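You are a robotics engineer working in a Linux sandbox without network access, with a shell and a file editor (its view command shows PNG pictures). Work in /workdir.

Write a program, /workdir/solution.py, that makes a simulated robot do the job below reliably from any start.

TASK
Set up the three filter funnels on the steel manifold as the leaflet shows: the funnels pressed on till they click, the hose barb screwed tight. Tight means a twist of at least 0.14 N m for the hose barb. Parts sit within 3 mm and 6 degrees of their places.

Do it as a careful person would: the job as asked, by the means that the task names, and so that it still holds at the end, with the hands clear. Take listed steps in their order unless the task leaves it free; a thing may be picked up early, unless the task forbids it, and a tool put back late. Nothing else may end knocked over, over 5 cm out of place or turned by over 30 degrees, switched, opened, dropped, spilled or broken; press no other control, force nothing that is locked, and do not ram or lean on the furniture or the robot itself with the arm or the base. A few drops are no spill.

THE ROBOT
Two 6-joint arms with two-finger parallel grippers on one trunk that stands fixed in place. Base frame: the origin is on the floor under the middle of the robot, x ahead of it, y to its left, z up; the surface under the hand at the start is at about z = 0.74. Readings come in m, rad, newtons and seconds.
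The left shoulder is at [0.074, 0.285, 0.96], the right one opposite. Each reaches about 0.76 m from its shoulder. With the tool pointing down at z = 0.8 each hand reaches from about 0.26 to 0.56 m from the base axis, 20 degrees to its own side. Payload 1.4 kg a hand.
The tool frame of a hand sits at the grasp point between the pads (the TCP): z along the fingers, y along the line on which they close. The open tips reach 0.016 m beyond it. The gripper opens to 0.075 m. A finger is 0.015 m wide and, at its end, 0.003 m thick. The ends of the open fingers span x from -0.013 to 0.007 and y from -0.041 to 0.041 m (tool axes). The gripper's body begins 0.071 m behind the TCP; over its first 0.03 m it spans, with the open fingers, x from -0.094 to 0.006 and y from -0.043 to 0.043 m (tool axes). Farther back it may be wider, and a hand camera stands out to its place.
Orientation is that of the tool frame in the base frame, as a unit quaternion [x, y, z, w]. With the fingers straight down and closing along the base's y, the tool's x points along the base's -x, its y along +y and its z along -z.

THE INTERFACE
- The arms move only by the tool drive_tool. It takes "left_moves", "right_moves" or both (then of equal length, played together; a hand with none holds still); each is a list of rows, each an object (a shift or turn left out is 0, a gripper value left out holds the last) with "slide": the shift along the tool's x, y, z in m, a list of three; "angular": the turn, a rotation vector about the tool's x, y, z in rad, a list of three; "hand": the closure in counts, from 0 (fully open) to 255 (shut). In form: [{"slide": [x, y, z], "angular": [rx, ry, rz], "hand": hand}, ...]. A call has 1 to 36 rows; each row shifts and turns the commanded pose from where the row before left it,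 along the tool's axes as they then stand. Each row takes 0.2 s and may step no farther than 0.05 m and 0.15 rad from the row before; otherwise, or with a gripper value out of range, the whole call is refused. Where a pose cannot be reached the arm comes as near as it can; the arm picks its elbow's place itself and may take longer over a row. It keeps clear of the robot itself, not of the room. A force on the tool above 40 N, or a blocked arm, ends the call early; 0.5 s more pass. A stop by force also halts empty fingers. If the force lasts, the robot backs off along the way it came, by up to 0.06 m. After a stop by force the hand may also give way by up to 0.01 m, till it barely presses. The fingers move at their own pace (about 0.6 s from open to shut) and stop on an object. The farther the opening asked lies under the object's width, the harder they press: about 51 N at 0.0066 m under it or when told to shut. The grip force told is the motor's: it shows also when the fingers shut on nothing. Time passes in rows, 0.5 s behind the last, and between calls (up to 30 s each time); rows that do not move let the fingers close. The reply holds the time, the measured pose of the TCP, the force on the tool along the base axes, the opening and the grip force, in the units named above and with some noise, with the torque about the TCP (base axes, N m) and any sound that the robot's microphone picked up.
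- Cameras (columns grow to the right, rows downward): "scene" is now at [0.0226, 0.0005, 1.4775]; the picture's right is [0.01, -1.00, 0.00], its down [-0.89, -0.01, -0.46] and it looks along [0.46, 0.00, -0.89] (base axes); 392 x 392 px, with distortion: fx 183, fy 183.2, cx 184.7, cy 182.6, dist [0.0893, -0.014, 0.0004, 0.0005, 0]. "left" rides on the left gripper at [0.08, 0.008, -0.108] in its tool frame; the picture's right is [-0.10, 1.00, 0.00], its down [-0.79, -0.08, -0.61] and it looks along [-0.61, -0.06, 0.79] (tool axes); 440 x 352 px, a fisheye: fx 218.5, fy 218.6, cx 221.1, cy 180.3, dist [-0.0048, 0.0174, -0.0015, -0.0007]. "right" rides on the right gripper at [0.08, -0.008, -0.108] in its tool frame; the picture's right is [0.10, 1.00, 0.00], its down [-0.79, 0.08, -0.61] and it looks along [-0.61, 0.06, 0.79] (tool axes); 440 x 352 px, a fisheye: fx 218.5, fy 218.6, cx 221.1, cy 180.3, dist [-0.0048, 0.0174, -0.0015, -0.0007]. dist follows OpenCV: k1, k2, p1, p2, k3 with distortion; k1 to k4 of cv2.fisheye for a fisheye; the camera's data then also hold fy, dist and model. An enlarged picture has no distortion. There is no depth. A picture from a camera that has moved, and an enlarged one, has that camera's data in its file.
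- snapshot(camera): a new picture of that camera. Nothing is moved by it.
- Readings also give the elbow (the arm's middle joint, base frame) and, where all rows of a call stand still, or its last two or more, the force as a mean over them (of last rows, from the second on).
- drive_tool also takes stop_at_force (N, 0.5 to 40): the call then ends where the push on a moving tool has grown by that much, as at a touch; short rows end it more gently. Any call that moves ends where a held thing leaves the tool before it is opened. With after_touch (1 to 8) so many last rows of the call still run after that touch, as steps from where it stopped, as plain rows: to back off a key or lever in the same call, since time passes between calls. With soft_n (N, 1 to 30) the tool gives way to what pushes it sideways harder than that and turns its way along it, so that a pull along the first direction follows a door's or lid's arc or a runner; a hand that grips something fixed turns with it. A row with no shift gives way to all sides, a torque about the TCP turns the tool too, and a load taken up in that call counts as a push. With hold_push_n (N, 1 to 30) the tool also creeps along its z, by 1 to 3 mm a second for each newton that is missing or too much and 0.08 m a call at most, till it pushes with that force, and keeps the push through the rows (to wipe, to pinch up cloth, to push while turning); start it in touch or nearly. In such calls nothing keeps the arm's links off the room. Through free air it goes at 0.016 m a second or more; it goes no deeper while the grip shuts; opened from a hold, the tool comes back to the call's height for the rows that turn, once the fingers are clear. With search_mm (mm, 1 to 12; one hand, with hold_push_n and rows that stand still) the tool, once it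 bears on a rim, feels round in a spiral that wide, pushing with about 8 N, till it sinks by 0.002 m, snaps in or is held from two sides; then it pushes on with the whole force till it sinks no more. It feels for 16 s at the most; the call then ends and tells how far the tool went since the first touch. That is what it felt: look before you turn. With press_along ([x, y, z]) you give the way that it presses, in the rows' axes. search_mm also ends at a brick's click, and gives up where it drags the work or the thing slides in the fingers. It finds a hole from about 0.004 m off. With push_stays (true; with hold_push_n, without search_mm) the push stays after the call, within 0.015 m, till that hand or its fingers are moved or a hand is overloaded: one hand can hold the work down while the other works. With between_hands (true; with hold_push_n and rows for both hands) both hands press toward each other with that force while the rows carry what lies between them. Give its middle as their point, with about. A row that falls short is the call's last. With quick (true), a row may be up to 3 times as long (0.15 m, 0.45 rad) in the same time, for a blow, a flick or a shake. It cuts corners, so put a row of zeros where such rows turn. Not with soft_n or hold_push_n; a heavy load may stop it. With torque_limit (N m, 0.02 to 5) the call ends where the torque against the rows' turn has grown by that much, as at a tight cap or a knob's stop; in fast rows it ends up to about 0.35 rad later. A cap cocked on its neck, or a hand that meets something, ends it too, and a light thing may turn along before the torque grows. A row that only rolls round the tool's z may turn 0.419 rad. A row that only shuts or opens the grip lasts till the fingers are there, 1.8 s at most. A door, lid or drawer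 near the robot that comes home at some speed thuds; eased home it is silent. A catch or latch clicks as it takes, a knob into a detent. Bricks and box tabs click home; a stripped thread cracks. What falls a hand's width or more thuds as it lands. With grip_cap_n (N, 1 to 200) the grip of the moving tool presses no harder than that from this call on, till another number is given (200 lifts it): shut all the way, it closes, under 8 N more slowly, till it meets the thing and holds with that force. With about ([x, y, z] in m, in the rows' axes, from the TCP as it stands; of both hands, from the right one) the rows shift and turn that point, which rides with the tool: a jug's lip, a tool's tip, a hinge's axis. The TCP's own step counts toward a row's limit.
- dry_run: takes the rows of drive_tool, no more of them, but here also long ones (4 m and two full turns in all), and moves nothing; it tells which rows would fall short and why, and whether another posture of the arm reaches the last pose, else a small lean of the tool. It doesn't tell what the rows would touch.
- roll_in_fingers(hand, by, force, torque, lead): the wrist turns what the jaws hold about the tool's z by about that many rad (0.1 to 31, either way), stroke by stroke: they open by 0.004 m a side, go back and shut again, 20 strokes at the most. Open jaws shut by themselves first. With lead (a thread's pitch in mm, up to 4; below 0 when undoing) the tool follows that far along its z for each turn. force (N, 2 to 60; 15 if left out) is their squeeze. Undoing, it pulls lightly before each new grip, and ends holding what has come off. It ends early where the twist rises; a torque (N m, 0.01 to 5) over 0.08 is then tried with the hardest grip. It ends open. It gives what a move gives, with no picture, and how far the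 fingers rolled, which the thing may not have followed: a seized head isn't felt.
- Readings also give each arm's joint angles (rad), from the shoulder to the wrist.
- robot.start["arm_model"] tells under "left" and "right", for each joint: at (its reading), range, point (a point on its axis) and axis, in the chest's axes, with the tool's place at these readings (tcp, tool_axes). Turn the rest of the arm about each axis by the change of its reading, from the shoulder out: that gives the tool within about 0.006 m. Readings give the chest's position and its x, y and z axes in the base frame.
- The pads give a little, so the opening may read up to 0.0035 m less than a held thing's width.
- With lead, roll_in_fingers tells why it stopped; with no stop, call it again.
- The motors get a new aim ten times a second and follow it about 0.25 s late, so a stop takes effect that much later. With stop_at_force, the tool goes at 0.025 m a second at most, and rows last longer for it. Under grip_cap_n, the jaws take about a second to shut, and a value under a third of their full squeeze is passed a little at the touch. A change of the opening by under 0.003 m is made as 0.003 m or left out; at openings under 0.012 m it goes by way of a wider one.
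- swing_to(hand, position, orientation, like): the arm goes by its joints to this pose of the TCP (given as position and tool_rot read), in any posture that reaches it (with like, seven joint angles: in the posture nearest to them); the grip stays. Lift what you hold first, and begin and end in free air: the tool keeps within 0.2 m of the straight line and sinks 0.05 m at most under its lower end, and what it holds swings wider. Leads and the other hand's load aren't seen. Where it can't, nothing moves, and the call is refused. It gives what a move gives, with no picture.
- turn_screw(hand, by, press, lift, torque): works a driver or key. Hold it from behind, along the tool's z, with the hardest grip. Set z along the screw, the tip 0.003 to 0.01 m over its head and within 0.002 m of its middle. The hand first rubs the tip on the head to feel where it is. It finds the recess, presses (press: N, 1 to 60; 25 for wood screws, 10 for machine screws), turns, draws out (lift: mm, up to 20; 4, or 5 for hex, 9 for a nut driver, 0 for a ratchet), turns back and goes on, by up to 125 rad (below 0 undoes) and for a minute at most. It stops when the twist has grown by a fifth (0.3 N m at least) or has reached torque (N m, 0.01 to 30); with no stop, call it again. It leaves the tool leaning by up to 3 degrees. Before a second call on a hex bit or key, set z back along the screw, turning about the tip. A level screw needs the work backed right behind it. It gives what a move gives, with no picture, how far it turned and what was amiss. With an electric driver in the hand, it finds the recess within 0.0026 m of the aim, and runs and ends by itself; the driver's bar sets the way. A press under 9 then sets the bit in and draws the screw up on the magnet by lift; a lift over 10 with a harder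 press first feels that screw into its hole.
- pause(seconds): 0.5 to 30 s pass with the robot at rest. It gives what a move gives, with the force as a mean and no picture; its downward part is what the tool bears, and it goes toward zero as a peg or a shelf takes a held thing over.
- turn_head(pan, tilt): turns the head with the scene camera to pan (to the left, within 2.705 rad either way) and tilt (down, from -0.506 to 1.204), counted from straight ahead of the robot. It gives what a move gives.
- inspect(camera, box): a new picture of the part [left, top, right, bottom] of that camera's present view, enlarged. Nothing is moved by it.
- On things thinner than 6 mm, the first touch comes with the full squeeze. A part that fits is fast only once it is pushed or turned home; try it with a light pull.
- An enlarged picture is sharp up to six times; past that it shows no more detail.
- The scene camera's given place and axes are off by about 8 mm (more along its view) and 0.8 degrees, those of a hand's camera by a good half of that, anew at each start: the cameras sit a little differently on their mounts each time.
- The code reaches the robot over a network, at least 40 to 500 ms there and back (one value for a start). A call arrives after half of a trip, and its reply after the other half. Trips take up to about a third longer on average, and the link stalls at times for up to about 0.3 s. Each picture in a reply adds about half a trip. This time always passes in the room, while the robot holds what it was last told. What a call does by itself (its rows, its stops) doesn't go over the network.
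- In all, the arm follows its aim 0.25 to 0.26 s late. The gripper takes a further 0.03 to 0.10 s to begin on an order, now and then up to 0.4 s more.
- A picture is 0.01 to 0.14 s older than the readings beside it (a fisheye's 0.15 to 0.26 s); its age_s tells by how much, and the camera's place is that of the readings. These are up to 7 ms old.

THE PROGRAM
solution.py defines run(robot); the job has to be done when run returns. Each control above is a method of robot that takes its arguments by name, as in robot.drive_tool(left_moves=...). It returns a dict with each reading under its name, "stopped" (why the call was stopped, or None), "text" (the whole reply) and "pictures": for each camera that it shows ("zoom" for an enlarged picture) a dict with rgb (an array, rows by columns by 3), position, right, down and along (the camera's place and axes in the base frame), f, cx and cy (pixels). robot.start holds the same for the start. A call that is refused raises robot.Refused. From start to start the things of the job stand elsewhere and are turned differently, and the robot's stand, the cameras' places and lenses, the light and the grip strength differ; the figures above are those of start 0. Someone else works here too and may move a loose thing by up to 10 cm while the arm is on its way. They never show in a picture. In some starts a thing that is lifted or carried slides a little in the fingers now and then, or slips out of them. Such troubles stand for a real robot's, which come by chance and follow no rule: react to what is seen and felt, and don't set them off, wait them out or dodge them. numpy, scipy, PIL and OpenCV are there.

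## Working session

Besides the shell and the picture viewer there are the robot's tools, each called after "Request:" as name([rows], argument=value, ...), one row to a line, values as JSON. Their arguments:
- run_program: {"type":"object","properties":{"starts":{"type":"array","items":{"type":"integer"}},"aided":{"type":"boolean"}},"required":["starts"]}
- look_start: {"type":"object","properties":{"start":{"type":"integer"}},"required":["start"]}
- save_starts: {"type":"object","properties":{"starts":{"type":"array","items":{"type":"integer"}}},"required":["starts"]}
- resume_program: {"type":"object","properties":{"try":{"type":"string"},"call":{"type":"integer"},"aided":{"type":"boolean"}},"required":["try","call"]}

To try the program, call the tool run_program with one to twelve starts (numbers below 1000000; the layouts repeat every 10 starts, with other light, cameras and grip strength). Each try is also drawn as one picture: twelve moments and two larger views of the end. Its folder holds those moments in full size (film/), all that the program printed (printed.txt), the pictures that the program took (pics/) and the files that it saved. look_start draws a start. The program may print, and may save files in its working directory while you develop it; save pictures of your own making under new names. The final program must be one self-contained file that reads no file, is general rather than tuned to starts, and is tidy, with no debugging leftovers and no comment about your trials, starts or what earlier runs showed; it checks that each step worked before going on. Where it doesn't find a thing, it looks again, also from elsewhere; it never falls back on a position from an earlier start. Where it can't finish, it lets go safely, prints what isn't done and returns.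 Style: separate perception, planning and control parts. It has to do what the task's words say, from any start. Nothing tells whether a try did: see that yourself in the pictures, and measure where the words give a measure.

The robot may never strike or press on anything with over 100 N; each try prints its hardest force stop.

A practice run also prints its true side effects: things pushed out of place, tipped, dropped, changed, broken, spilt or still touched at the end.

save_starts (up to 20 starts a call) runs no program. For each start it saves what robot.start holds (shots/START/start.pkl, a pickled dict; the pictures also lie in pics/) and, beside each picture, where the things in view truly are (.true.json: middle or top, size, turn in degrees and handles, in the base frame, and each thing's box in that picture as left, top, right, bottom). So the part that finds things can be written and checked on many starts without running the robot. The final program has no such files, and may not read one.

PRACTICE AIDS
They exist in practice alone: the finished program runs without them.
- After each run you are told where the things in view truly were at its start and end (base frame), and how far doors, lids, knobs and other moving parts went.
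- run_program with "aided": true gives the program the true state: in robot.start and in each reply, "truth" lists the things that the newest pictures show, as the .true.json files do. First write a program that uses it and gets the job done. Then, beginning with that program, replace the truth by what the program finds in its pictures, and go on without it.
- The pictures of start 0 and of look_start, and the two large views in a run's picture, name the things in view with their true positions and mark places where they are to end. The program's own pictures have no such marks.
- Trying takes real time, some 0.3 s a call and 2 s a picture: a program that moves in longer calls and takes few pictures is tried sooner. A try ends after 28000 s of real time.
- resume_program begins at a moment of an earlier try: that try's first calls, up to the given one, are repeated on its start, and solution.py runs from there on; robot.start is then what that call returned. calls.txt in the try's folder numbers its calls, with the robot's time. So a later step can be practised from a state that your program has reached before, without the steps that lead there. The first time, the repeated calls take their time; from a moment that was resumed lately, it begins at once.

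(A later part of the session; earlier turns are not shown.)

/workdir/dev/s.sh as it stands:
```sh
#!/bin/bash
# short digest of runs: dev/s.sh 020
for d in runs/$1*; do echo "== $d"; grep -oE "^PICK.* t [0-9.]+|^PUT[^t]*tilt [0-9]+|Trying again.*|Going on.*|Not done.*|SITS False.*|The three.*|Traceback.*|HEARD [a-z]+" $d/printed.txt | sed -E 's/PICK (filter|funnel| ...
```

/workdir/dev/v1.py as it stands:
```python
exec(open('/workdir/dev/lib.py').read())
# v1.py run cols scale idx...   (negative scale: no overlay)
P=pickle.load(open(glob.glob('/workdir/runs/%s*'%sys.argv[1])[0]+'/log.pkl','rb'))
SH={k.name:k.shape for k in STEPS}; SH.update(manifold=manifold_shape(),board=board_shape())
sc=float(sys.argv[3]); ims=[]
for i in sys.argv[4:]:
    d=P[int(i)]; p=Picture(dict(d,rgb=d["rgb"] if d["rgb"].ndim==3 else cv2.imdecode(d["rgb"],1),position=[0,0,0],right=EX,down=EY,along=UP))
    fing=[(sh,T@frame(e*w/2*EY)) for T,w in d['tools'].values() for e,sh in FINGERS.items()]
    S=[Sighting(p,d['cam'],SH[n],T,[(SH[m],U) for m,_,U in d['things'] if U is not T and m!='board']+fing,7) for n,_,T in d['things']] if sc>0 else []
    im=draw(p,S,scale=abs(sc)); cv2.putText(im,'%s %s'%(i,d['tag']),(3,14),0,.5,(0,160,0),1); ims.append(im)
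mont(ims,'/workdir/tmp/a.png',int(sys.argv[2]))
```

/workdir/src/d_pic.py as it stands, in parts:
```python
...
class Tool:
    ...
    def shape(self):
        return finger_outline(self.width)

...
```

Request:
run_program(starts=[5,7,3,6])

```text
start 5: the program ran to its end; ended at 1388 s after 606 calls; force stops 0; side effects: none; picture: runs/027_start5/film.png
truly, at the start (base frame, m): filter base middle [0.635, -0.194, 0.769], turned -159.0 degrees; filter support middle [0.458, 0.188, 0.758], turned 52.0 degrees; funnel lid middle [0.681, 0.086, 0.76], turned 176.0 degrees; filter base middle [0.491, -0.226, 0.769], turned 24.0 degrees; filter support middle [0.392, -0.107, 0.757], turned 95.0 degrees; funnel lid middle [0.517, 0.273, 0.76], turned -96.0 degrees; filter base middle [0.472, -0.048, 0.769], turned 175.0 degrees; filter support middle [0.391, 0.063, 0.758], turned -137.0 degrees; funnel lid middle [0.405, 0.382, 0.76], turned 81.0 degrees; filter funnel middle [0.634, -0.328, 0.776], turned 26.0 degrees; filter funnel middle [0.485, -0.331, 0.776], turned 23.0 degrees; filter funnel middle [0.349, -0.327, 0.773], turned 129.0 degrees; hose barb middle [0.535, 0.413, 0.753], turned 158.0 degrees; blue work board middle [0.527, 0.03, 0.75], turned -90.0 degrees; steel manifold middle [0.577, 0.03, 0.778], turned -90.0 degrees
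truly, at the end (base frame, m): funnel lid middle [0.578, 0.045, 0.901], turned 153.0 degrees; filter base middle [0.579, 0.045, 0.811], turned 36.0 degrees; funnel lid middle [0.577, 0.145, 0.901], turned -111.0 degrees; funnel lid middle [0.579, -0.055, 0.901], turned 35.0 degrees; filter funnel middle [0.579, -0.055, 0.86], turned -176.0 degrees; filter funnel middle [0.579, 0.045, 0.86], turned 178.0 degrees; filter funnel middle [0.578, 0.145, 0.86], turned -154.0 degrees; hose barb middle [0.579, -0.127, 0.816], turned -57.0 degrees
[-0.6  0.6  1.5] F [ 1.0 -0.3  0.9] w15.0 [ 0  2 -1 -3  1 -1] 
   pic 173 right | all q0.87 s11 |  lid q0.79 s0 t0.98 |  lid q0.79 s0 t0.98 h 13.5 
    settle off [-0.1  0.5  2.0] tilt [ 0.0 -0.1] err [-0.1  0.4 -0.5] F [-0.8 -1.6 -0.9] w14.7 [ 0 -2 -1  0  3 -1] 
    settle off [0.1 0.7 1.7] tilt [-0.0 -0.2] err [0.1 0.6 1.7] F [ 0.9  0.5 -0.2] w14.7 [ 0  0  4 -5  1 -3] 
    press off [-0.4  0.1 -1.4] tilt [0.4 0.0] 3.0 F [-0.5 -0.4  1.9] w14.7 [ 1 14 19 27  2  2] 
   pic 174 right | all q0.90 s2 |  lid q0.83 s0 t1.00 |  lid q0.83 s0 t1.00 h -0.8 
    SITS True [-0.3  0.1 -0.8] [-0.2 -0.1] 
                                                                                                                                                                                                                                                                                                                                                                                                                                                                                                                                                                                                                                                                                                                                                                                                                                                                                                                                                                                                                                                                                                                                                                                                                                                                                                      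                                                                                                                                                                                                                                                                                                                                                                                                                                                                                                                                                                                                                                                                      .

start 7: the program ran to its end; ended at 1134 s after 521 calls; force stops 0; side effects: none; picture: runs/027_start7/film.png
truly, at the start (base frame, m): filter base middle [0.724, -0.267, 0.769], turned 157.0 degrees; filter support middle [0.512, 0.101, 0.757], turned 162.0 degrees; funnel lid middle [0.673, 0.209, 0.76], turned 15.0 degrees; filter base middle [0.453, -0.268, 0.769], turned 45.0 degrees; filter support middle [0.419, 0.138, 0.757], turned -90.0 degrees; funnel lid middle [0.461, 0.311, 0.76], turned -91.0 degrees; filter base middle [0.482, -0.05, 0.769], turned -51.0 degrees; filter support middle [0.403, -0.085, 0.75], turned -43.0 degrees; funnel lid middle [0.403, 0.052, 0.758], turned -112.0 degrees; filter funnel middle [0.573, -0.328, 0.776], turned -2.0 degrees; filter funnel middle [0.567, -0.49, 0.768], turned -112.0 degrees; filter funnel middle [0.427, -0.413, 0.773], turned -33.0 degrees; hose barb middle [0.588, 0.33, 0.761], turned 160.0 degrees; blue work board middle [0.577, -0.02, 0.75], turned -90.0 degrees; steel manifold middle [0.627, -0.02, 0.778], turned -90.0 degrees
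truly, at the end (base frame, m): filter base middle [0.61, -0.109, 0.812], turned 157.0 degrees; funnel lid middle [0.618, -0.009, 0.901], turned -13.0 degrees; filter base middle [0.618, -0.009, 0.812], turned 61.0 degrees; funnel lid middle [0.625, 0.09, 0.901], turned -65.0 degrees; filter base middle [0.626, 0.09, 0.812], turned -42.0 degrees; funnel lid middle [0.611, -0.109, 0.901], turned 143.0 degrees; filter funnel middle [0.618, -0.009, 0.86], turned 102.0 degrees; filter funnel middle [0.61, -0.109, 0.86], turned 117.0 degrees; filter funnel middle [0.626, 0.09, 0.86], turned 145.0 degrees; hose barb middle [0.604, -0.181, 0.816], turned -83.0 degrees
 shut  45 F [2.7 0.0 0.2] w24.7 [   2   55 -142   81   -1   -3] M 0.06 M 0.22 M 0.37 M 0.35 
    press off [-14.0  -8.8  -4.0] tilt [3.9 0.8] 0 F [ 2.2  0.9 -1.4] w24.7 [  1   1   2 -27  -1   6]  <snap 25> 
   pic 147 scene | all q0.23 s0 | all q0.87 s22 |  lid q0.91 s0 t1.00 h -0.4 
    SITS True [-0.1  0.7 -0.4] [-0.2  0.3] 
   pic 148 scene | all q0.89 s4 |  lid q0.93 s0 t1.00 h -0.8 
    SITS True [-0.7 -0.0 -0.8] [-0.5 -0.0] 
   pic 149 scene | all q0.90 s1 |  lid q0.90 s0 t1.00 h -0.6 
    SITS True [-0.7 -0.4 -0.6] [-0.0 -0.0] The three funnels are set up and the hose barb is tight.

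                                                                                                                                                                                                                                                                                                                                                                                                                                                                                                                                                                                                                                                                                                                                                                                                                                                                                                                                                                                                                                                                                                                                                                                                                                                                                                                                                                                                                                                                                                                                                                                                                                                                                                                                                                                                                                                                                                                                                                            .

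start 3: the program ran to its end; ended at 427 s after 192 calls; force stops 0; side effects: none; picture: runs/027_start3/film.png
truly, at the start (base frame, m): filter base middle [0.525, -0.216, 0.769], turned 91.0 degrees; filter support middle [0.3, -0.101, 0.757], turned -142.0 degrees; funnel lid middle [0.492, 0.275, 0.76], turned -90.0 degrees; filter base middle [0.419, -0.225, 0.769], turned 16.0 degrees; filter support middle [0.376, -0.046, 0.757], turned -4.0 degrees; funnel lid middle [0.399, 0.275, 0.76], turned -90.0 degrees; filter base middle [0.326, -0.232, 0.769], turned 175.0 degrees; filter support middle [0.342, 0.21, 0.757], turned 179.0 degrees; funnel lid middle [0.295, 0.301, 0.76], turned -166.0 degrees; filter funnel middle [0.542, -0.394, 0.767], turned -168.0 degrees; filter funnel middle [0.466, -0.343, 0.776], turned 6.0 degrees; filter funnel middle [0.314, -0.317, 0.776], turned -175.0 degrees; hose barb middle [0.504, 0.366, 0.761], turned 134.0 degrees; blue work board middle [0.427, 0.03, 0.75], turned -90.0 degrees; steel manifold middle [0.477, 0.03, 0.778], turned -90.0 degrees
truly, at the end (base frame, m): filter base middle [0.478, 0.045, 0.811], turned 120.0 degrees; filter support middle [0.477, -0.054, 0.831], turned -172.0 degrees; funnel lid middle [0.492, 0.275, 0.76], turned -90.0 degrees; filter base middle [0.477, 0.144, 0.811], turned 44.0 degrees; filter support middle [0.478, 0.144, 0.831], turned 10.0 degrees; funnel lid middle [0.399, 0.275, 0.76], turned -90.0 degrees; filter base middle [0.477, -0.055, 0.811], turned 160.0 degrees; filter support middle [0.477, 0.046, 0.831], turned 141.0 degrees; funnel lid middle [0.295, 0.301, 0.76], turned -166.0 degrees; filter funnel middle [0.477, 0.144,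 0.86], turned 105.0 degrees; filter funnel middle [0.466, -0.339, 0.776], turned 89.0 degrees; filter funnel middle [0.314, -0.313, 0.776], turned 101.0 degrees; hose barb middle [0.502, 0.364, 0.761], turned -144.0 degrees
.
 <snap 29>  <snap 30> 
PICK filter funnel right pitch 78 [ 459.6 -346.0  776.3] t 426.5 Trying again: the right hand has no free path.
 <snap 31>  <snap 32> 
PICK filter funnel right pitch 78 [ 459.6 -346.0  776.3] t 426.5 Trying again: the right hand has no free path.
 <snap 33>  <snap 34> 
PICK filter funnel right pitch 78 [ 459.6 -346.0  776.3] t 426.5 Trying again: the right hand has no free path.
 <snap 35> Not done: 2 of 3 x filter funnel not in place.
Not done: 3 of 3 x funnel lid not in place.
Not done: 1 of 1 x hose barb not in place.
Not done: the hose barb isn't screwed tight.

                                                                                                                                                                                                                                                                                                                                                                                                                                                                                                                                                                                                                                                                                                                                                                                                                                                                                                                                                                                                                                                                                                                                                                                                                                                                                                                                                                                                                                                                                                                                                                                                                                         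                                                                                                                                                                                                                                                                                                                                   .

start 6: the program ran to its end; ended at 984 s after 472 calls; force stops 0; side effects: none; picture: runs/027_start6/film.png
truly, at the start (base frame, m): filter base middle [0.559, -0.242, 0.769], turned 100.0 degrees; filter support middle [0.423, 0.122, 0.757], turned -107.0 degrees; funnel lid middle [0.61, 0.207, 0.76], turned -65.0 degrees; filter base middle [0.425, -0.265, 0.769], turned -98.0 degrees; filter support middle [0.38, -0.014, 0.757], turned 179.0 degrees; funnel lid middle [0.308, 0.066, 0.76], turned 93.0 degrees; filter base middle [0.33, -0.238, 0.769], turned -170.0 degrees; filter support middle [0.438, -0.115, 0.757], turned -4.0 degrees; funnel lid middle [0.321, 0.265, 0.76], turned -15.0 degrees; filter funnel middle [0.593, -0.346, 0.776], turned -10.0 degrees; filter funnel middle [0.416, -0.534, 0.768], turned 71.0 degrees; filter funnel middle [0.34, -0.411, 0.773], turned -37.0 degrees; hose barb middle [0.487, 0.348, 0.761], turned 4.0 degrees; blue work board middle [0.477, -0.02, 0.75], turned -90.0 degrees; steel manifold middle [0.527, -0.02, 0.778], turned -90.0 degrees
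truly, at the end (base frame, m): funnel lid middle [0.526, -0.005, 0.901], turned -79.0 degrees; filter base middle [0.527, 0.095, 0.811], turned -77.0 degrees; funnel lid middle [0.526, -0.106, 0.901], turned 11.0 degrees; funnel lid middle [0.526, 0.095, 0.901], turned 15.0 degrees; filter funnel middle [0.526, -0.105, 0.86], turned -138.0 degrees; filter funnel middle [0.527, 0.095, 0.86], turned 51.0 degrees; filter funnel middle [0.526, -0.005, 0.86], turned 155.0 degrees; hose barb middle [0.525, -0.177, 0.816], turned -73.0 degrees
| all q0.90 s4 |  lid q0.93 s0 t1.00 h -0.6 
    SITS True [-0.3 -0.1 -0.6] [0.0 0.2]  <snap 21> 
   pic 137 left | all q0.85 s2 | all q0.81 s0 | all q0.82 s0 | all q0.86 s0 
   pic 138 left | all q0.80 s12 | all q0.88 s2 |  lid q0.78 s0 t1.00 |  lid q0.80 s0 t1.00 h -0.5 
    SITS True [-0.0 -0.6 -0.5] [ 0.2 -0.1] 
   pic 139 left | all q0.85 s8 |  lid q0.94 s0 t1.00 h -0.5 
    SITS True [-0.1  0.5 -0.5] [-0.0 -0.0] 
   pic 140 left | all q0.85 s2 | all q0.86 s1 |  lid q0.90 s0 t1.00 h -0.3 
    SITS True [-0.5 -0.3 -0.3] [0.0 0.1] The three funnels are set up and the hose barb is tight.

                                                                                                                                                                                                                                                                                                                                                                                                                                                                                                                                                                                                                                                                                                                                                                                                                                                                                                                                                                                                                                                                                                                                                                                                                                                                                                       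                                                                                                                                                                                                                                                                                                                                                                                                                                                                                                                                                                                                                                                                     .
```

```bash
cd /workdir && bash dev/s.sh 027 1800
```

```text
== runs/027_start3
 base right 40 | t 45.5 | base right 25 | t 124.1 | base right 15 | t 159.0 | support left 20 | t 189.9 | support right 15 | t 232.4 | support left 15 | t 272.5 | funnel right 66 | t 314.0 !!: the right hand has no free path. !!: the right hand has no free path. PUT | tilt 91 | funnel left -54 | t 354.0 snap | funnel right 78 | t 421.5 !!: the right hand has no free path. | funnel right 78 | t 426.5 !!: the right hand has no free path. | funnel right 78 | t 426.5 !!: the right hand has no free path. | funnel right 78 | t 426.5 !!: the right hand has no free path. | funnel right 78 | t 426.5 !!: the right hand has no free path. | funnel right 78 | t 426.5 !!: the right hand has no free path. | funnel right 78 | t 426.5 !!: the right hand has no free path. | funnel right 78 | t 426.5 !!: the right hand has no free path. | funnel right 78 | t 426.5 !!: the right hand has no free path. | funnel right 78 | t 426.5 !!: the right hand has no free path. | funnel right 78 | t 426.5 !!: the right hand has no free path. | funnel right 78 | t 426.5 !!: the right hand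 has no free path. Not done: 2 of 3 x filter funnel not in place. Not done: 3 of 3 x funnel lid not in place. Not done: 1 of 1 x hose barb not in place. Not done: the hose barb isn't screwed tight. 

== runs/027_start5
 funnel right 54 | t 43.8 PUT | tilt 0 | lid left 45 | t 94.0 PUT | tilt 0 | base left 30 | t 130.9 | base right 45 | t 161.6 | base right 35 | t 205.0 | support right 35 | t 237.0 | support left 35 | t 278.4 | support left 45 | t 325.3 | funnel left 30 | t 366.6 snap | funnel right 84 | t 420.5 snap | funnel right 120 | t 482.6 PUT | tilt 91 | funnel right 60 | t 537.2 snap | lid left 45 | t 590.4 | lid left 40 | t 630.6 | lid left 35 | t 661.1 | barb left -54 | t 692.8 PUT | tilt 90 | barb right 60 | t 735.9 !!: a lid has come off its funnel. | lid right 40 | t 1040.9 SITS False | [-7.3 | 3.9] !!: a lid has come off its funnel. | lid right 40 | t 1097.8 !!: a lid has come off its funnel. | lid right 40 | t 1158.4 SITS False | [-6.3 | 3.9] !!: a lid has come off its funnel. | lid right 40 | t 1214.6 !!: a lid has come off its funnel. | lid right 40 | t 1274.6 SITS False | [-7.4 | 3.3] !!: a lid has come off its funnel. | lid right 40 | t 1328.9 

== runs/027_start6
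 base right 40 | t 40.6 | base right 30 | t 70.6 | base right 20 | t 105.0 | support right 25 | t 135.2 | support left 30 | t 164.2 | support left 20 | t 201.2 | funnel right 78 | t 235.8 snap | funnel right 72 | t 290.9 snap | funnel right 120 | t 338.8 PUT | tilt 91 | funnel right 60 | t 390.9 snap | lid right 35 | t 440.9 | lid left 35 | t 493.0 | lid left 25 | t 528.0 | barb left 120 | t 563.5 PUT | tilt 90 | barb right 60 | t 608.6 !!: a lid has come off its funnel. | lid right 30 | t 890.0 !!: a lid has come off its funnel. | lid left 30 | t 933.6 The three funnels are set up and the hose barb is tight. 

== runs/027_start7
 base left 40 | t 42.6 | base right 45 | t 81.7 | base right 45 | t 120.0 | support right 35 | t 177.4 | support left 40 | t 209.7 | support right 45 | t 245.6 | funnel right 84 | t 281.6 snap | funnel right 78 | t 362.7 !!: something is in the way of the fingers at the filter funnel. | funnel right 72 | t 378.9 snap | funnel right -48 | t 433.8 snap | lid right 40 | t 494.5 !!: the right hand has no free path. | lid right 40 | t 498.1 !!: the funnel lid doesn't go into its seat. !!: the funnel lid doesn't go into its seat. PUT | tilt 0 | lid right 50 | t 631.2 | lid left 45 | t 659.1 !!: the funnel lid is no longer where it was. | lid left 45 | t 677.5 | lid left 45 | t 725.8 | barb left -66 | t 757.1 PUT | tilt 90 | barb right 60 | t 801.3 The three funnels are set up and the hose barb is tight. 
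```

```bash
cd /workdir && awk '/PICK hose barb right/,0' runs/027_start7/printed.txt | grep -E "shut|settle|press|pic" | sed -E 's/ +/ /g' | cut -c1-170 | head -70
```

```text
 pic 124 right | all q0.85 s9 | all q0.88 s1 | all q0.86 s1 
 pic 125 right 
 settle err [1.2 0.5 2.1] F [-1.1 -0.2 0.4] w44.5 [1 3 1 0 1 4] 
 settle err [-0.6 0.5 -0.8] F [ 0.0 0.8 -0.3] w44.5 [-1 -5 7 -6 2 -3] 
 shut 30 F [ 0.0 -0.3 0.1] w24.7 [-1 -4 8 -9 -3 -3] 
 pic 126 right | all q0.57 s4 | all q0.48 s0 | all q0.70 s6 | all q0.74 s1 
 pic 127 right | all q0.73 s3 | all q0.77 s2 | barb q0.72 s1 t1.00 [-0.7 0.1 -1.7] [-0.0 0.7] | barb q0.69 s0 t1.00 [-0.8 0.1 -1.7] [-0.0 0.8] h 29.4 
 settle off [ 0.9 -1.0 13.9] tilt [ 0.0 -0.1] err [ 0.9 -1.1 -1.2] F [ 0.5 -0.2 -1.2] w24.7 [ 1 -8 0 2 -6 -2] 
 pic 128 right | all q0.78 s12 | all q0.75 s3 | barb q0.75 s0 t1.00 | barb q0.76 s0 t1.00 h 13.1 
 settle off [ 2.5 -0.2 9.9] tilt [-0.7 -0.2] err [ 2.2 -0.2 4.4] F [ 1.2 -1.8 1.1] w24.7 [ 0 1 3 -2 -4 -2] 
 settle off [ 0.1 -0.1 12.3] tilt [-0.1 0.0] err [ 0.0 -0.1 -2.7] F [-1.8 0.2 -0.3] w24.7 [-1 -6 -9 8 -9 0] 
 settle off [ 0.4 0.1 16.4] tilt [-0.1 0.0] err [0.4 0.1 1.4] F [ 0.6 -1.0 0.5] w24.7 [-1 -1 -3 0 -7 -4] 
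 pic 129 right | all q0.74 s10 | all q0.72 s3 | barb q0.76 s0 t1.00 | barb q0.77 s0 t1.00 h 16.2 
 settle off [ 1.4 0.6 10.3] tilt [-0.4 -0.1] err [1.3 0.5 4.8] F [-1.1 0.0 -0.9] w24.7 [ 0 -4 15 -16 -4 3] 
 settle off [-0.0 0.1 17.8] tilt [-0.0 -0.1] err [0.0 0.1 2.8] F [-0.7 0.3 -0.4] w24.7 [ 1 -6 12 -18 -5 5] 
 settle off [-0.8 -0.3 13.6] tilt [0.1 0.1] err [-0.7 -0.3 -1.3] F [ 0.1 -0.5 0.2] w24.7 [ 0 -5 -6 -1 -9 -1] 
 pic 130 right | all q0.81 s6 | all q0.81 s4 | barb q0.73 s0 t1.00 [-0.6 -0.0 0.1] [-0.0 1.3] | barb q0.74 s0 t1.00 [-0.6 -0.0 0.0] [-0.1 1.4] h 12.9 
 settle off [3.2 2.3 9.9] tilt [-0.5 -0.4] err [1.0 2.1 4.3] F [ 0.6 -0.2 1.3] w24.7 [-1 2 -1 0 2 -3] 
 settle off [-0.0 0.6 14.4] tilt [ 0.3 -0.1] err [ 0.1 0.5 -0.6] F [ 1.0 -0.3 -0.4] w24.7 [ 1 -14 15 -15 -7 2] 
 pic 131 right | all q0.74 s5 | all q0.74 s2 | barb q0.75 s0 t1.00 | barb q0.76 s0 t1.00 h 13.9 
 settle off [2.2 0.3 9.7] tilt [-1.1 -0.3] err [ 2.8 -1.5 4.2] F [ 0.3 -1.2 1.2] w24.7 [ 3 5 -8 10 -2 -1] 
 settle off [ 0.3 0.2 16.0] tilt [-0.2 0.0] err [0.2 0.2 1.0] F [ 2.3 -0.9 -0.3] w24.7 [ -2 5 -17 13 -8 -6] 
 pic 132 right | all q0.73 s6 | all q0.72 s4 | barb q0.72 s0 t1.00 | barb q0.74 s0 t1.00 h 15.6 
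 settle off [-0.0 -1.5 5.9] tilt [-0.3 0.1] err [0.9 0.2 0.4] F [-0.8 -1.0 -0.9] w24.7 [ 2 -6 3 -3 -7 3] 
 press off [-0.1 -1.9 3.9] tilt [-0.3 0.1] 3 F [0.1 0.1 2.5] w24.7 [ 1 14 4 9 29 1] M 0.03 
 press off [-3.3 -7.7 2.4] tilt [ 1.2 -0.2] 0 F [-0.8 -0.3 0.4] w24.7 [ 3 -1 -4 -11 2 1] 
 settle err [-0.2 -0.4 -1.0] F [ 1.1 -0.1 -0.1] w41.6 [ 1 -7 9 -8 0 1] 
 pic 133 right | all q0.50 s27 | all q0.70 s9 | barb q0.79 s1 t1.00 | barb q0.81 s0 t1.00 h 4.6 
 shut 45 F [0.0 0.6 0.0] w24.7 [ 1 -12 22 -8 0 12] M 0.05 
 press off [-4.1 -7.7 2.3] tilt [1.4 0.1] 0 F [-1.3 -0.4 0.7] w24.7 [ 1 -1 -1 -15 -1 0] 
 settle err [ 0.9 -0.2 4.5] F [-0.7 -0.4 0.4] w41.9 [ 0 3 11 -12 -1 5] 
 settle err [-0.3 0.1 -0.5] F [0.3 0.5 0.8] w41.9 [ -1 9 -20 15 0 -1] 
 pic 134 right | all q0.68 s19 | all q0.73 s6 | barb q0.83 s1 t1.00 | barb q0.82 s0 t1.00 [-1.0 0.0 -0.1] [-0.1 -0.6] h 4.3 
 shut 45 F [-0.0 0.3 0.0] w24.7 [ 0 2 -11 19 -1 4] M 0.02 
 press off [-4.8 -8.8 0.8] tilt [1.6 0.1] 0 F [-1.4 -0.3 1.2] w24.7 [ 1 -2 -3 -11 -4 -4] 
 settle err [-0.9 0.4 1.8] F [-1.1 0.6 0.3] w41.9 [-1 3 1 -8 0 3] 
 settle err [ 0.1 -0.8 -0.9] F [ 0.7 -0.2 0.5] w41.9 [ 1 1 -5 4 -3 0] 
 pic 135 right | all q0.71 s25 | all q0.74 s6 | barb q0.79 s1 t1.00 | barb q0.82 s0 t1.00 h 4.2 
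 shut 45 F [ 0.5 -0.2 0.0] w24.7 [ -1 9 -19 26 -5 -9] M 0.05 
 press off [-3.2 -9.0 0.8] tilt [ 1.5 -0.3] 0 F [-1.8 -0.8 1.4] w24.7 [ 4 -2 -1 -15 2 0] 
 settle err [-0.2 0.1 -4.2] F [ 0.9 -0.3 -0.9] w41.9 [ 0 2 -22 21 1 -1] 
 settle err [-0.5 -0.2 0.0] F [-2.0 0.7 0.5] w41.9 [ 0 4 -9 2 -2 3] 
 pic 136 right | all q0.39 s5 | all q0.69 s8 | barb q0.78 s1 t1.00 | barb q0.80 s0 t1.00 [-1.1 -0.0 -0.1] [-0.1 -0.4] h 3.7 
 shut 45 F [-0.4 0.4 -0.1] w24.7 [ 0 -1 6 10 -5 3] M 0.05 
 press off [ -2.0 -10.9 0.9] tilt [1.5 0.3] 0 F [-3.0 -0.9 1.3] w24.7 [ 3 -2 -1 -16 -1 -1] 
 settle err [0.4 0.6 0.8] F [2.1 0.3 0.0] w41.9 [ 0 27 -53 65 5 0] 
 pic 137 right | all q0.39 s12 | all q0.72 s7 | barb q0.75 s1 t1.00 | barb q0.79 s0 t1.00 [-1.2 -0.1 -0.1] [ 0.1 -0.3] h 3.2 
 shut 45 F [1.2 0.3 0.0] w25.0 [ 0 9 -15 47 -1 0] M 0.02 
 press off [ -2.5 -12.4 1.3] tilt [1.4 0.4] 0 F [-1.7 -0.9 0.7] w24.7 [ 1 -1 -3 -14 -6 -2] 
 settle err [-14.3 -0.5 -2.7] F [ 0.5 0.5 -0.5] w41.9 [ -1 38 -78 70 -6 4] 
 settle err [-14.6 -1.0 -2.3] F [ 1.6 0.7 -1.1] w41.9 [ 1 16 -32 44 -2 -1] 
 pic 138 right | all q0.43 s5 | all q0.62 s8 | barb q0.78 s1 t1.00 | barb q0.82 s0 t1.00 h 2.7 
 shut 45 F [ 1.4 0.0 -0.4] w25.0 [ 0 9 -22 45 -3 -1] M 0.02 
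 press off [ -4.6 -11.6 -0.5] tilt [2.2 0.0] 0 F [-1.2 -0.3 0.4] w24.7 [ 2 -1 -1 -16 -2 -2] 
 settle err [-0.1 0.1 -0.8] F [1.2 0.3 0.1] w41.6 [ 0 -84 169 -89 -1 5] 
 pic 139 right | all q0.49 s39 | all q0.69 s7 | barb q0.78 s1 t1.00 | barb q0.80 s0 t1.00 [-1.1 0.0 -0.1] [ 0.0 -0.7] h 2.6 
 shut 45 F [1.0 0.2 0.1] w24.7 [ 1 -38 73 -17 -2 -1] M 0.04 
 press off [ -4.1 -12.5 -1.0] tilt [2.1 0.3] 0 F [-1.6 -0.1 1.2] w24.7 [ 1 -1 -3 -14 -4 -1] 
 settle err [-10.5 1.5 -2.8] F [ 1.4 0.5 -0.7] w42.1 [ -2 31 -71 71 5 2] 
 settle err [-11.2 0.2 -2.9] F [ 1.2 -0.2 -0.2] w42.1 [ 0 12 -31 44 0 1] 
 pic 140 right | all q0.75 s36 | all q0.77 s4 | barb q0.77 s2 t1.00 | barb q0.82 s0 t1.00 [-1.4 0.1 -0.2] [-0.1 -0.5] h 2.2 
 shut 45 F [ 1.4 0.2 -0.1] w25.0 [ 0 -11 12 24 -2 3] M 0.06 
 press off [ -4.5 -12.1 -1.2] tilt [ 2.8 -0.1] 0 F [-1.6 -0.7 1.5] w24.7 [ 3 0 5 -29 0 0] 
 settle err [-10.4 -3.9 -4.4] F [ 2.2 -0.1 -0.3] w41.9 [ 7 -31 53 -16 -1 2] 
 settle err [-9.2 -0.5 -5.5] F [1.3 0.4 0.2] w41.9 [ -3 23 -65 55 1 -2] 
 pic 141 right | all q0.75 s19 | all q0.78 s4 | barb q0.76 s2 t0.99 | barb q0.77 s0 t0.96 [-1.4 0.1 -0.2] [-0.2 -0.2] h 2.0 
 shut 45 F [ 1.0 0.3 -0.1] w24.7 [ -4 28 -67 53 -4 -3] M 0.06 
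 press off [ -6.5 -10.7 -1.1] tilt [ 2.9 -0.0] 0 F [-0.1 -0.2 0.2] w24.7 [ 2 0 -1 -17 -1 -4] 
 settle err [-5.1 1.9 -1.8] F [ 1.1 -0.8 0.0] w41.9 [ -3 45 -98 82 3 -1] 
 settle err [-5.8 1.2 -2.8] F [3.6 0.0 1.0] w41.9 [ -1 30 -72 65 6 -2] 
```

```bash
cd /workdir && grep -B7 -A7 -m2 "come off" runs/027_start6/printed.txt | sed -E 's/ +/ /g' | cut -c1-210; echo; grep -B4 -A5 -m2 "come off" runs/027_start5/printed.txt | sed -E 's/ +/ /g' | cut -c1-210
```

```text
 press off [ 2.9 -0.7 1.8] tilt [-0.7 0.1] 0 F [ 1.0 0.1 -1.4] w24.7 [ -1 -4 -2 -10 -3 1] 
 settle err [-1.8 -1.1 -3.6] F [ 1.7 0.4 -0.2] w41.8 [ 1 5 -23 19 -5 -8] 
 settle err [ 0.0 -0.5 -1.4] F [ 1.0 -0.1 0.4] w41.8 [ 0 -1 -3 5 1 -2] 
 pic 118 right | all q0.82 s6 | all q0.82 s6 | barb q0.81 s1 t1.00 | barb q0.81 s0 t1.00 [-1.1 -0.1 -0.2] [ 0.1 -0.3] h 0.3 
 shut 45 F [-1.1 0.3 -0.0] w24.7 [-1 -2 1 1 0 -1] M 0.01 M 0.12 M 0.23 M 0.16 M 0.20 M 0.25 
 press off [3.0 0.2 2.0] tilt [-1.4 0.1] 0 F [ 0.7 0.0 -0.3] w24.7 [ 1 -4 -3 -8 2 1] <snap 15> 
 pic 119 left | all q0.85 s1 | all q0.80 s0 | all q0.81 s0 | all q0.85 s0 
 pic 120 left | all q0.69 s2 | all q0.82 s2 h -0.8 Trying again: a lid has come off its funnel.
 <snap 16> <snap 17> 
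PICK funnel lid right pitch 30 [527.3 -93.2 901.4] t 890.0 
 pic 121 right | all q0.86 s1 | all q0.84 s0 | all q0.84 s0 | all q0.86 s0 
 pic 122 right 
 confirm 122 funnel lid True q0.92 s0 t1.00 [526.8 -92.7 901.9] tilt 0 
 settle err [-0.8 -0.3 1.0] F [-0.3 -0.6 -0.4] w33.8 [ 0 5 -3 -1 2 -1] 
 shut 30 F [ 0.0 -0.1 0.4] w14.8 [-1 0 2 -4 4 -2] 
--
 pic 126 right | all q0.86 s6 | lid q0.95 s0 t1.00 h -0.5 
 SITS True [-0.1 -0.3 -0.5] [-0.3 0.0] <snap 18> 
 pic 127 right | all q0.85 s4 | all q0.79 s0 | all q0.79 s0 | all q0.85 s0 
 pic 128 right | all q0.90 s15 | lid q0.94 s1 t1.00 h -0.5 
 SITS True [-0.2 -0.5 -0.5] [ 0.2 -0.1] 
 pic 129 right | all q0.87 s6 | lid q0.94 s1 t1.00 h -0.5 
 SITS True [-0.2 0.5 -0.5] [-0.0 -0.0] 
 pic 130 right | all q0.80 s3 | all q0.83 s1 h -0.3 Trying again: a lid has come off its funnel.
 <snap 19> <snap 20> 
PICK funnel lid left pitch 30 [523.1 107.0 901.7] t 933.6 
 pic 131 left | all q0.82 s1 | all q0.79 s0 | all q0.78 s0 | all q0.81 s0 
 pic 132 left 
 confirm 132 funnel lid True q0.92 s0 t1.00 [522.9 107.8 901.7] tilt 0 
 settle err [-0.6 -0.1 -0.1] F [-0.4 0.0 -0.4] w35.0 [ 1 2 -3 1 1 2] 
 shut 30 F [-0.5 0.1 0.2] w14.8 [ 0 0 -4 3 2 0] 

 pic 125 right | all q0.80 s7 | all q0.79 s6 | barb q0.80 s1 t1.00 | barb q0.78 s0 t1.00 h 0.4 
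 shut 45 F [-0.3 -0.2 0.4] w25.0 [ 0 0 3 -3 0 0] M 0.02 M 0.15 M 0.25 M 0.23 
 press off [ 1.6 -1.2 1.5] tilt [-0.8 -0.4] 0 F [-0.3 -0.0 -0.3] w24.6 [ 1 -2 -2 -12 0 2] <snap 17> 
 pic 126 left | all q0.86 s12 | all q0.84 s0 | all q0.85 s0 | all q0.87 s0 
 pic 127 left | all q0.79 s1 | all q0.85 s1 h -0.6 Trying again: a lid has come off its funnel.
 <snap 18> <snap 19> 
PICK funnel lid right pitch 40 [582.3 -45.5 901.6] t 1040.9 
 pic 128 right | all q0.82 s1 | all q0.79 s0 | all q0.80 s0 | all q0.82 s0 
 pic 129 right 
 confirm 129 funnel lid True q0.85 s0 t1.00 [582.4 -45.3 901.6] tilt 0 
--
 pic 133 right | all q0.93 s2 | lid q0.88 s0 t1.00 h -0.6 
 SITS True [-0.1 -0.3 -0.6] [-0.2 -0.1] <snap 20> 
 pic 134 left | all q0.84 s1 | all q0.82 s0 | all q0.83 s0 | all q0.84 s0 
 pic 135 left | all q0.77 s7 | all q0.82 s3 | lid q0.77 s0 t1.00 | lid q0.93 s1 t1.00 [ 1.0 -0.7 2.5] [-4.0 -7.2] h 2.5 
 SITS False [-0.8 0.1 2.4] [-7.3 3.9] Trying again: a lid has come off its funnel.
 <snap 21> <snap 22> 
PICK funnel lid right pitch 40 [581.5 -46.4 904.5] t 1097.8 
 pic 136 right | all q0.81 s6 | all q0.82 s1 | all q0.81 s0 | all q0.83 s1 
 pic 137 right 
 confirm 137 funnel lid True q0.81 s1 t1.00 [581.8 -46.4 901.4] tilt 0 
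```

```bash
cd /workdir && grep -B22 -m1 "doesn't go into" runs/027_start7/printed.txt | sed -E 's/ +/ /g' | cut -c1-170; grep -B5 -m1 "in the way" runs/027_start7/printed.txt | sed -E 's/ +/ /g' | cut -c1-170; grep -A1 "no free path" runs/027_start[37]/printed.txt | grep -o "<snap [0-9]*>" | tr '\n' ' '
```

```text
 settle err [ 1.0 -1.1 -0.0] F [-0.2 -0.7 0.1] w33.3 [ 4 0 1 -3 4 4] 
 shut 30 F [-0.5 -0.0 -0.1] w15.1 [ 1 0 0 -1 0 -1] 
INSERT -0.1 
 pic 80 right | all q0.31 s1 | all q0.33 s12 | all q0.47 s31 | all q0.41 s9 
 pic 81 right | all q0.28 s11 | all q0.26 s10 | lid q0.78 s1 t0.94 [ 0.2 0.5 -1.6] [1.7 0.1] | lid q0.78 s0 t0.94 [ 0.2 0.5 -1.6] [1.7 0.1] h 36.7 
 settle off [ 1.2 -2.5 12.1] tilt [-0.1 -0.2] err [ 1.1 -2.5 0.1] F [0.7 0.7 0.3] w15.1 [ 1 2 -7 4 -1 -2] 
 settle off [-0.2 0.8 10.4] tilt [-0.0 -0.1] err [-0.2 0.7 -1.6] F [-0.3 0.0 0.0] w15.1 [-1 0 -9 6 0 -1] 
 pic 82 right | all q0.27 s6 | all q0.28 s3 | lid q0.78 s0 t0.96 | lid q0.78 s0 t0.96 h 10.4 
 settle off [0.3 1.8 6.1] tilt [-0.4 -0.3] err [0.1 1.6 3.5] F [-0.2 -1.3 0.9] w14.8 [-1 4 0 0 3 0] 
 settle off [-0.4 1.1 10.8] tilt [-0.0 -0.0] err [-0.4 1.1 -1.2] F [ 1.3 -0.2 -0.4] w14.8 [-2 0 -7 4 0 1] 
 pic 83 right | all q0.27 s7 | all q0.27 s4 | lid q0.78 s0 t0.99 | lid q0.79 s0 t0.99 h 10.6 
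 settle off [0.9 1.5 6.2] tilt [-0.4 -0.2] err [0.7 1.4 3.6] F [-1.8 0.0 -0.1] w14.8 [ 1 2 4 -1 3 0] 
 settle off [-0.5 0.8 13.9] tilt [-0.2 -0.2] err [-0.6 0.7 1.9] F [0.0 0.9 0.2] w14.8 [-1 6 -9 3 2 -2] 
 settle off [-0.3 -0.3 13.4] tilt [0.1 0.2] err [-0.3 -0.2 1.5] F [-0.2 0.4 -0.1] w14.8 [ 0 -4 13 -15 -3 2] 
 pic 84 right | all q0.31 s1 | all q0.31 s1 | lid q0.81 s0 t0.97 | lid q0.82 s0 t0.97 h 13.2 
 settle off [3.3 0.0 6.4] tilt [-0.3 -0.1] err [ 1.1 -0.1 3.8] F [ 0.8 -0.8 -0.5] w14.8 [ 1 0 10 -7 1 -1] 
 settle off [ 0.6 0.4 15.3] tilt [-0.3 -0.1] err [0.4 0.4 3.2] F [-1.3 -0.9 0.3] w14.8 [-3 2 4 -4 -2 0] 
 settle off [-1.0 -0.1 9.8] tilt [0.3 0.1] err [-0.8 -0.0 -2.2] F [-3.0 -0.3 -1.6] w14.8 [ 0 -4 -2 -4 1 0] 
 pic 85 right | all q0.27 s3 | all q0.28 s4 | lid q0.79 s0 t0.94 | lid q0.80 s0 t0.94 h 10.4 
 settle off [1.3 1.7 6.1] tilt [-0.8 -0.3] err [ 1.9 -0.2 3.5] F [-1.0 0.1 1.0] w14.8 [ 0 7 -8 13 -3 -2] 
 settle off [-0.8 0.4 12.7] tilt [0.1 0.0] err [-0.7 0.5 0.7] F [-0.7 0.6 -0.2] w14.8 [ 0 0 1 -6 -1 -2] 
 pic 86 right | all q0.26 s7 | all q0.27 s4 | lid q0.79 s0 t0.94 | lid q0.78 s0 t0.94 h 12.6 
 settle off [2.2 0.0 6.6] tilt [-1.1 -0.4] err [2.6 1.6 3.9] F [ 0.5 -0.1 0.9] w14.8 [ 1 5 -5 16 -2 -1] Trying again: the funnel lid doesn't go into its seat.
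PICK filter funnel right pitch 78 [ 568.1 -341.2 775.8] t 362.7 
 pic 63 right | all q0.70 s30 | REVIEW nnel q0.61 sh1.00 | all q0.71 s1 
 pic 64 right 
 confirm 64 filter funnel True q0.90 s1 t0.96 [ 573.0 -337.7 776.3] tilt 90 
 settle err [ 1.4 -2.3 1.3] F [ 0.6 0.3 -0.7] w72.0 [ 0 4 -4 6 1 -2] 
 settle err [-2.1 2.0 -4.0] F [-0.1 -0.6 -0.3] w72.0 [-2 -5 -7 2 0 -1] Trying again: something is in the way of the fingers at the filter funnel.
<snap 7> <snap 8> <snap 9> <snap 10> <snap 13> <snap 14> <snap 15> <snap 16> <snap 17> <snap 18> <snap 19> <snap 20> <snap 21> <snap 22> <snap 23> <snap 24> <snap 25> <snap 26> <snap 27> <snap 28> <snap 29> <snap 30> <snap 31> <snap 32> <snap 33> <snap 34> <snap 35> <snap 12> <snap 13> 
```

```bash
cd /workdir && OMP_NUM_THREADS=1 python3 dev/v1.py 027_start7 3 1.2 77 80 82 && cp tmp/a.png tmp/b.png && OMP_NUM_THREADS=1 python3 dev/v1.py 027_start5 3 1.2 126 127 135 && python3 -c "
import cv2,numpy as np
a,b=cv2.imread('/workdir/tmp/b.png'),cv2.imread('/workdir/tmp/a.png'); w=min(a.shape[1],b.shape[1])
cv2.imwrite('/workdir/tmp/a.png',np.vstack([a[:,:w],b[:,:w]]))"; awk '/PICK filter funnel right pitch -48/,/pic 80/' runs/027_start7/printed.txt | sed -E 's/ +/ /g' | cut -c1-150
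```

```text
PICK filter funnel right pitch -48 [ 563.1 -499.2 767.0] t 433.8 
 pic 72 right | all q0.65 s28 | all q0.69 s1 
 pic 73 right 
 confirm 73 filter funnel True q0.87 s2 t0.95 [ 558.9 -502.6 766.8] tilt 91 
 confirm 73 filter funnel True q0.87 s2 t0.95 [ 559.3 -502.5 766.7] tilt 91 
 settle err [-0.4 0.6 -2.1] F [ 0.4 0.5 -0.2] w72.0 [ 0 -4 -2 7 1 -7] 
 settle err [-1.0 0.4 -0.2] F [-1.0 0.3 0.8] w72.0 [ 2 2 -5 3 4 2] 
 shut 30 F [-0.3 0.1 -0.1] w53.8 [1 1 0 1 2 0] 
INSERT -0.1 
 pic 74 right | all q0.61 s24 | all q0.68 s1 | all q0.77 s2 | all q0.68 s2 
 pic 75 right | all q0.84 s5 | all q0.85 s1 | nnel q0.81 s1 t0.68 [-1.2 -0.8 0.4] [-1.0 -0.1] | nnel q0.80 s0 t0.68 [-1.3 -0.9 0.4] [-1.1 -0.0] h 36.8
 settle off [ 1.5 -0.8 13.7] tilt [-0.1 0.1] err [ 1.4 -0.8 0.7] F [ 1.6 0.0 -0.7] w53.8 [ 1 -2 -2 0 -7 -2] 
 pic 76 right | all q0.84 s31 | all q0.89 s4 | nnel q0.80 s0 t0.60 | nnel q0.80 s0 t0.59 h 12.5 
 settle off [ 0.2 -0.0 6.6] tilt [-0.3 -0.2] err [ 0.0 -0.2 3.1] F [-1.6 -0.7 -0.3] w53.8 [ 1 1 -2 -5 0 5] 
 settle off [-0.5 -0.4 11.6] tilt [-0.1 0.0] err [-0.5 -0.4 -1.4] F [ 1.1 0.0 -0.1] w53.8 [ 1 7 -27 11 -7 3] 
 pic 77 right | all q0.88 s10 | nnel q0.79 s0 t0.54 | nnel q0.79 s0 t0.54 h 10.0 
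 settle off [-0.6 -0.5 2.2] tilt [ 0.1 -0.2] err [-0.5 -0.7 -1.3] F [ 0.4 -0.3 -0.9] w53.8 [ 2 -9 3 -7 2 7] 
 settle off [-0.3 1.0 1.9] tilt [-0.1 -0.8] err [-0.4 0.4 1.9] F [-1.5 -1.1 0.9] w53.8 [ 1 -5 2 -4 9 3] 
 press off [-0.7 1.0 0.9] tilt [-0.0 -0.8] 3.0 F [-1.6 0.1 2.0] w53.8 [ 0 22 3 15 33 1] 
 press off [-0.7 0.4 -1.1] tilt [-0.1 -0.6] 6.5 F [-0.3 0.1 4.9] w53.8 [ 1 40 30 25 76 6] 
 press off [-1.0 -0.2 -2.7] tilt [-0.0 -0.5] 10.0 F [-0.5 -0.1 9.4] w53.8 [ 2 66 45 39 126 3] 
 press off [-1.3 -0.8 -4.6] tilt [ 0.2 -0.4] 13.5 F [-1.2 -0.3 13.3] w53.8 [ 1 97 49 59 170 -2] 
 press off [-2.1 -0.6 -6.3] tilt [ 0.3 -0.4] 17.0 F [-1.1 -0.1 17.4] w53.8 [ 0 114 80 62 222 4] HEARD snap 
 press off [-2.7 -0.7 -9.2] tilt [ 0.6 -0.3] 20.5 F [-1.2 -0.3 20.5] w53.8 [ 1 148 72 89 265 -1] 
 press off [-1.3 3.1 0.6] tilt [-0.4 -2.2] 0 F [0.0 0.1 0.9] w53.8 [ 1 0 10 1 27 6] 
 press off [-0.6 3.2 1.1] tilt [-0.7 -2.3] 0 F [-0.7 0.4 -0.9] w53.8 [ 0 -19 31 -16 -4 5] 
 press off [-0.9 3.7 1.3] tilt [-0.8 -2.6] 0 F [ 1.0 -0.4 0.8] w53.8 [ 1 22 -57 30 1 -1] <snap 11> 
PICK funnel lid right pitch 40 [401.7 46.5 759.9] t 494.5 Trying again: the right hand has no free path.
 <snap 12> <snap 13> 
PICK funnel lid right pitch 40 [401.7 46.5 759.9] t 498.1 
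 pic 78 right | all q0.76 s8 | all q0.69 s0 | all q0.69 s0 | all q0.77 s1 
 pic 79 right 
 confirm 79 funnel lid True q0.95 s0 t1.00 [399.8 50.9 759.1] tilt 17 
 settle err [-5.0 -0.4 -1.8] F [ 0.0 -0.2 0.5] w33.3 [ -1 4 -10 1 4 -3] 
 settle err [ 1.0 -1.1 -0.0] F [-0.2 -0.7 0.1] w33.3 [ 4 0 1 -3 4 4] 
 shut 30 F [-0.5 -0.0 -0.1] w15.1 [ 1 0 0 -1 0 -1] 
INSERT -0.1 
 pic 80 right | all q0.31 s1 | all q0.33 s12 | all q0.47 s31 | all q0.41 s9 
```

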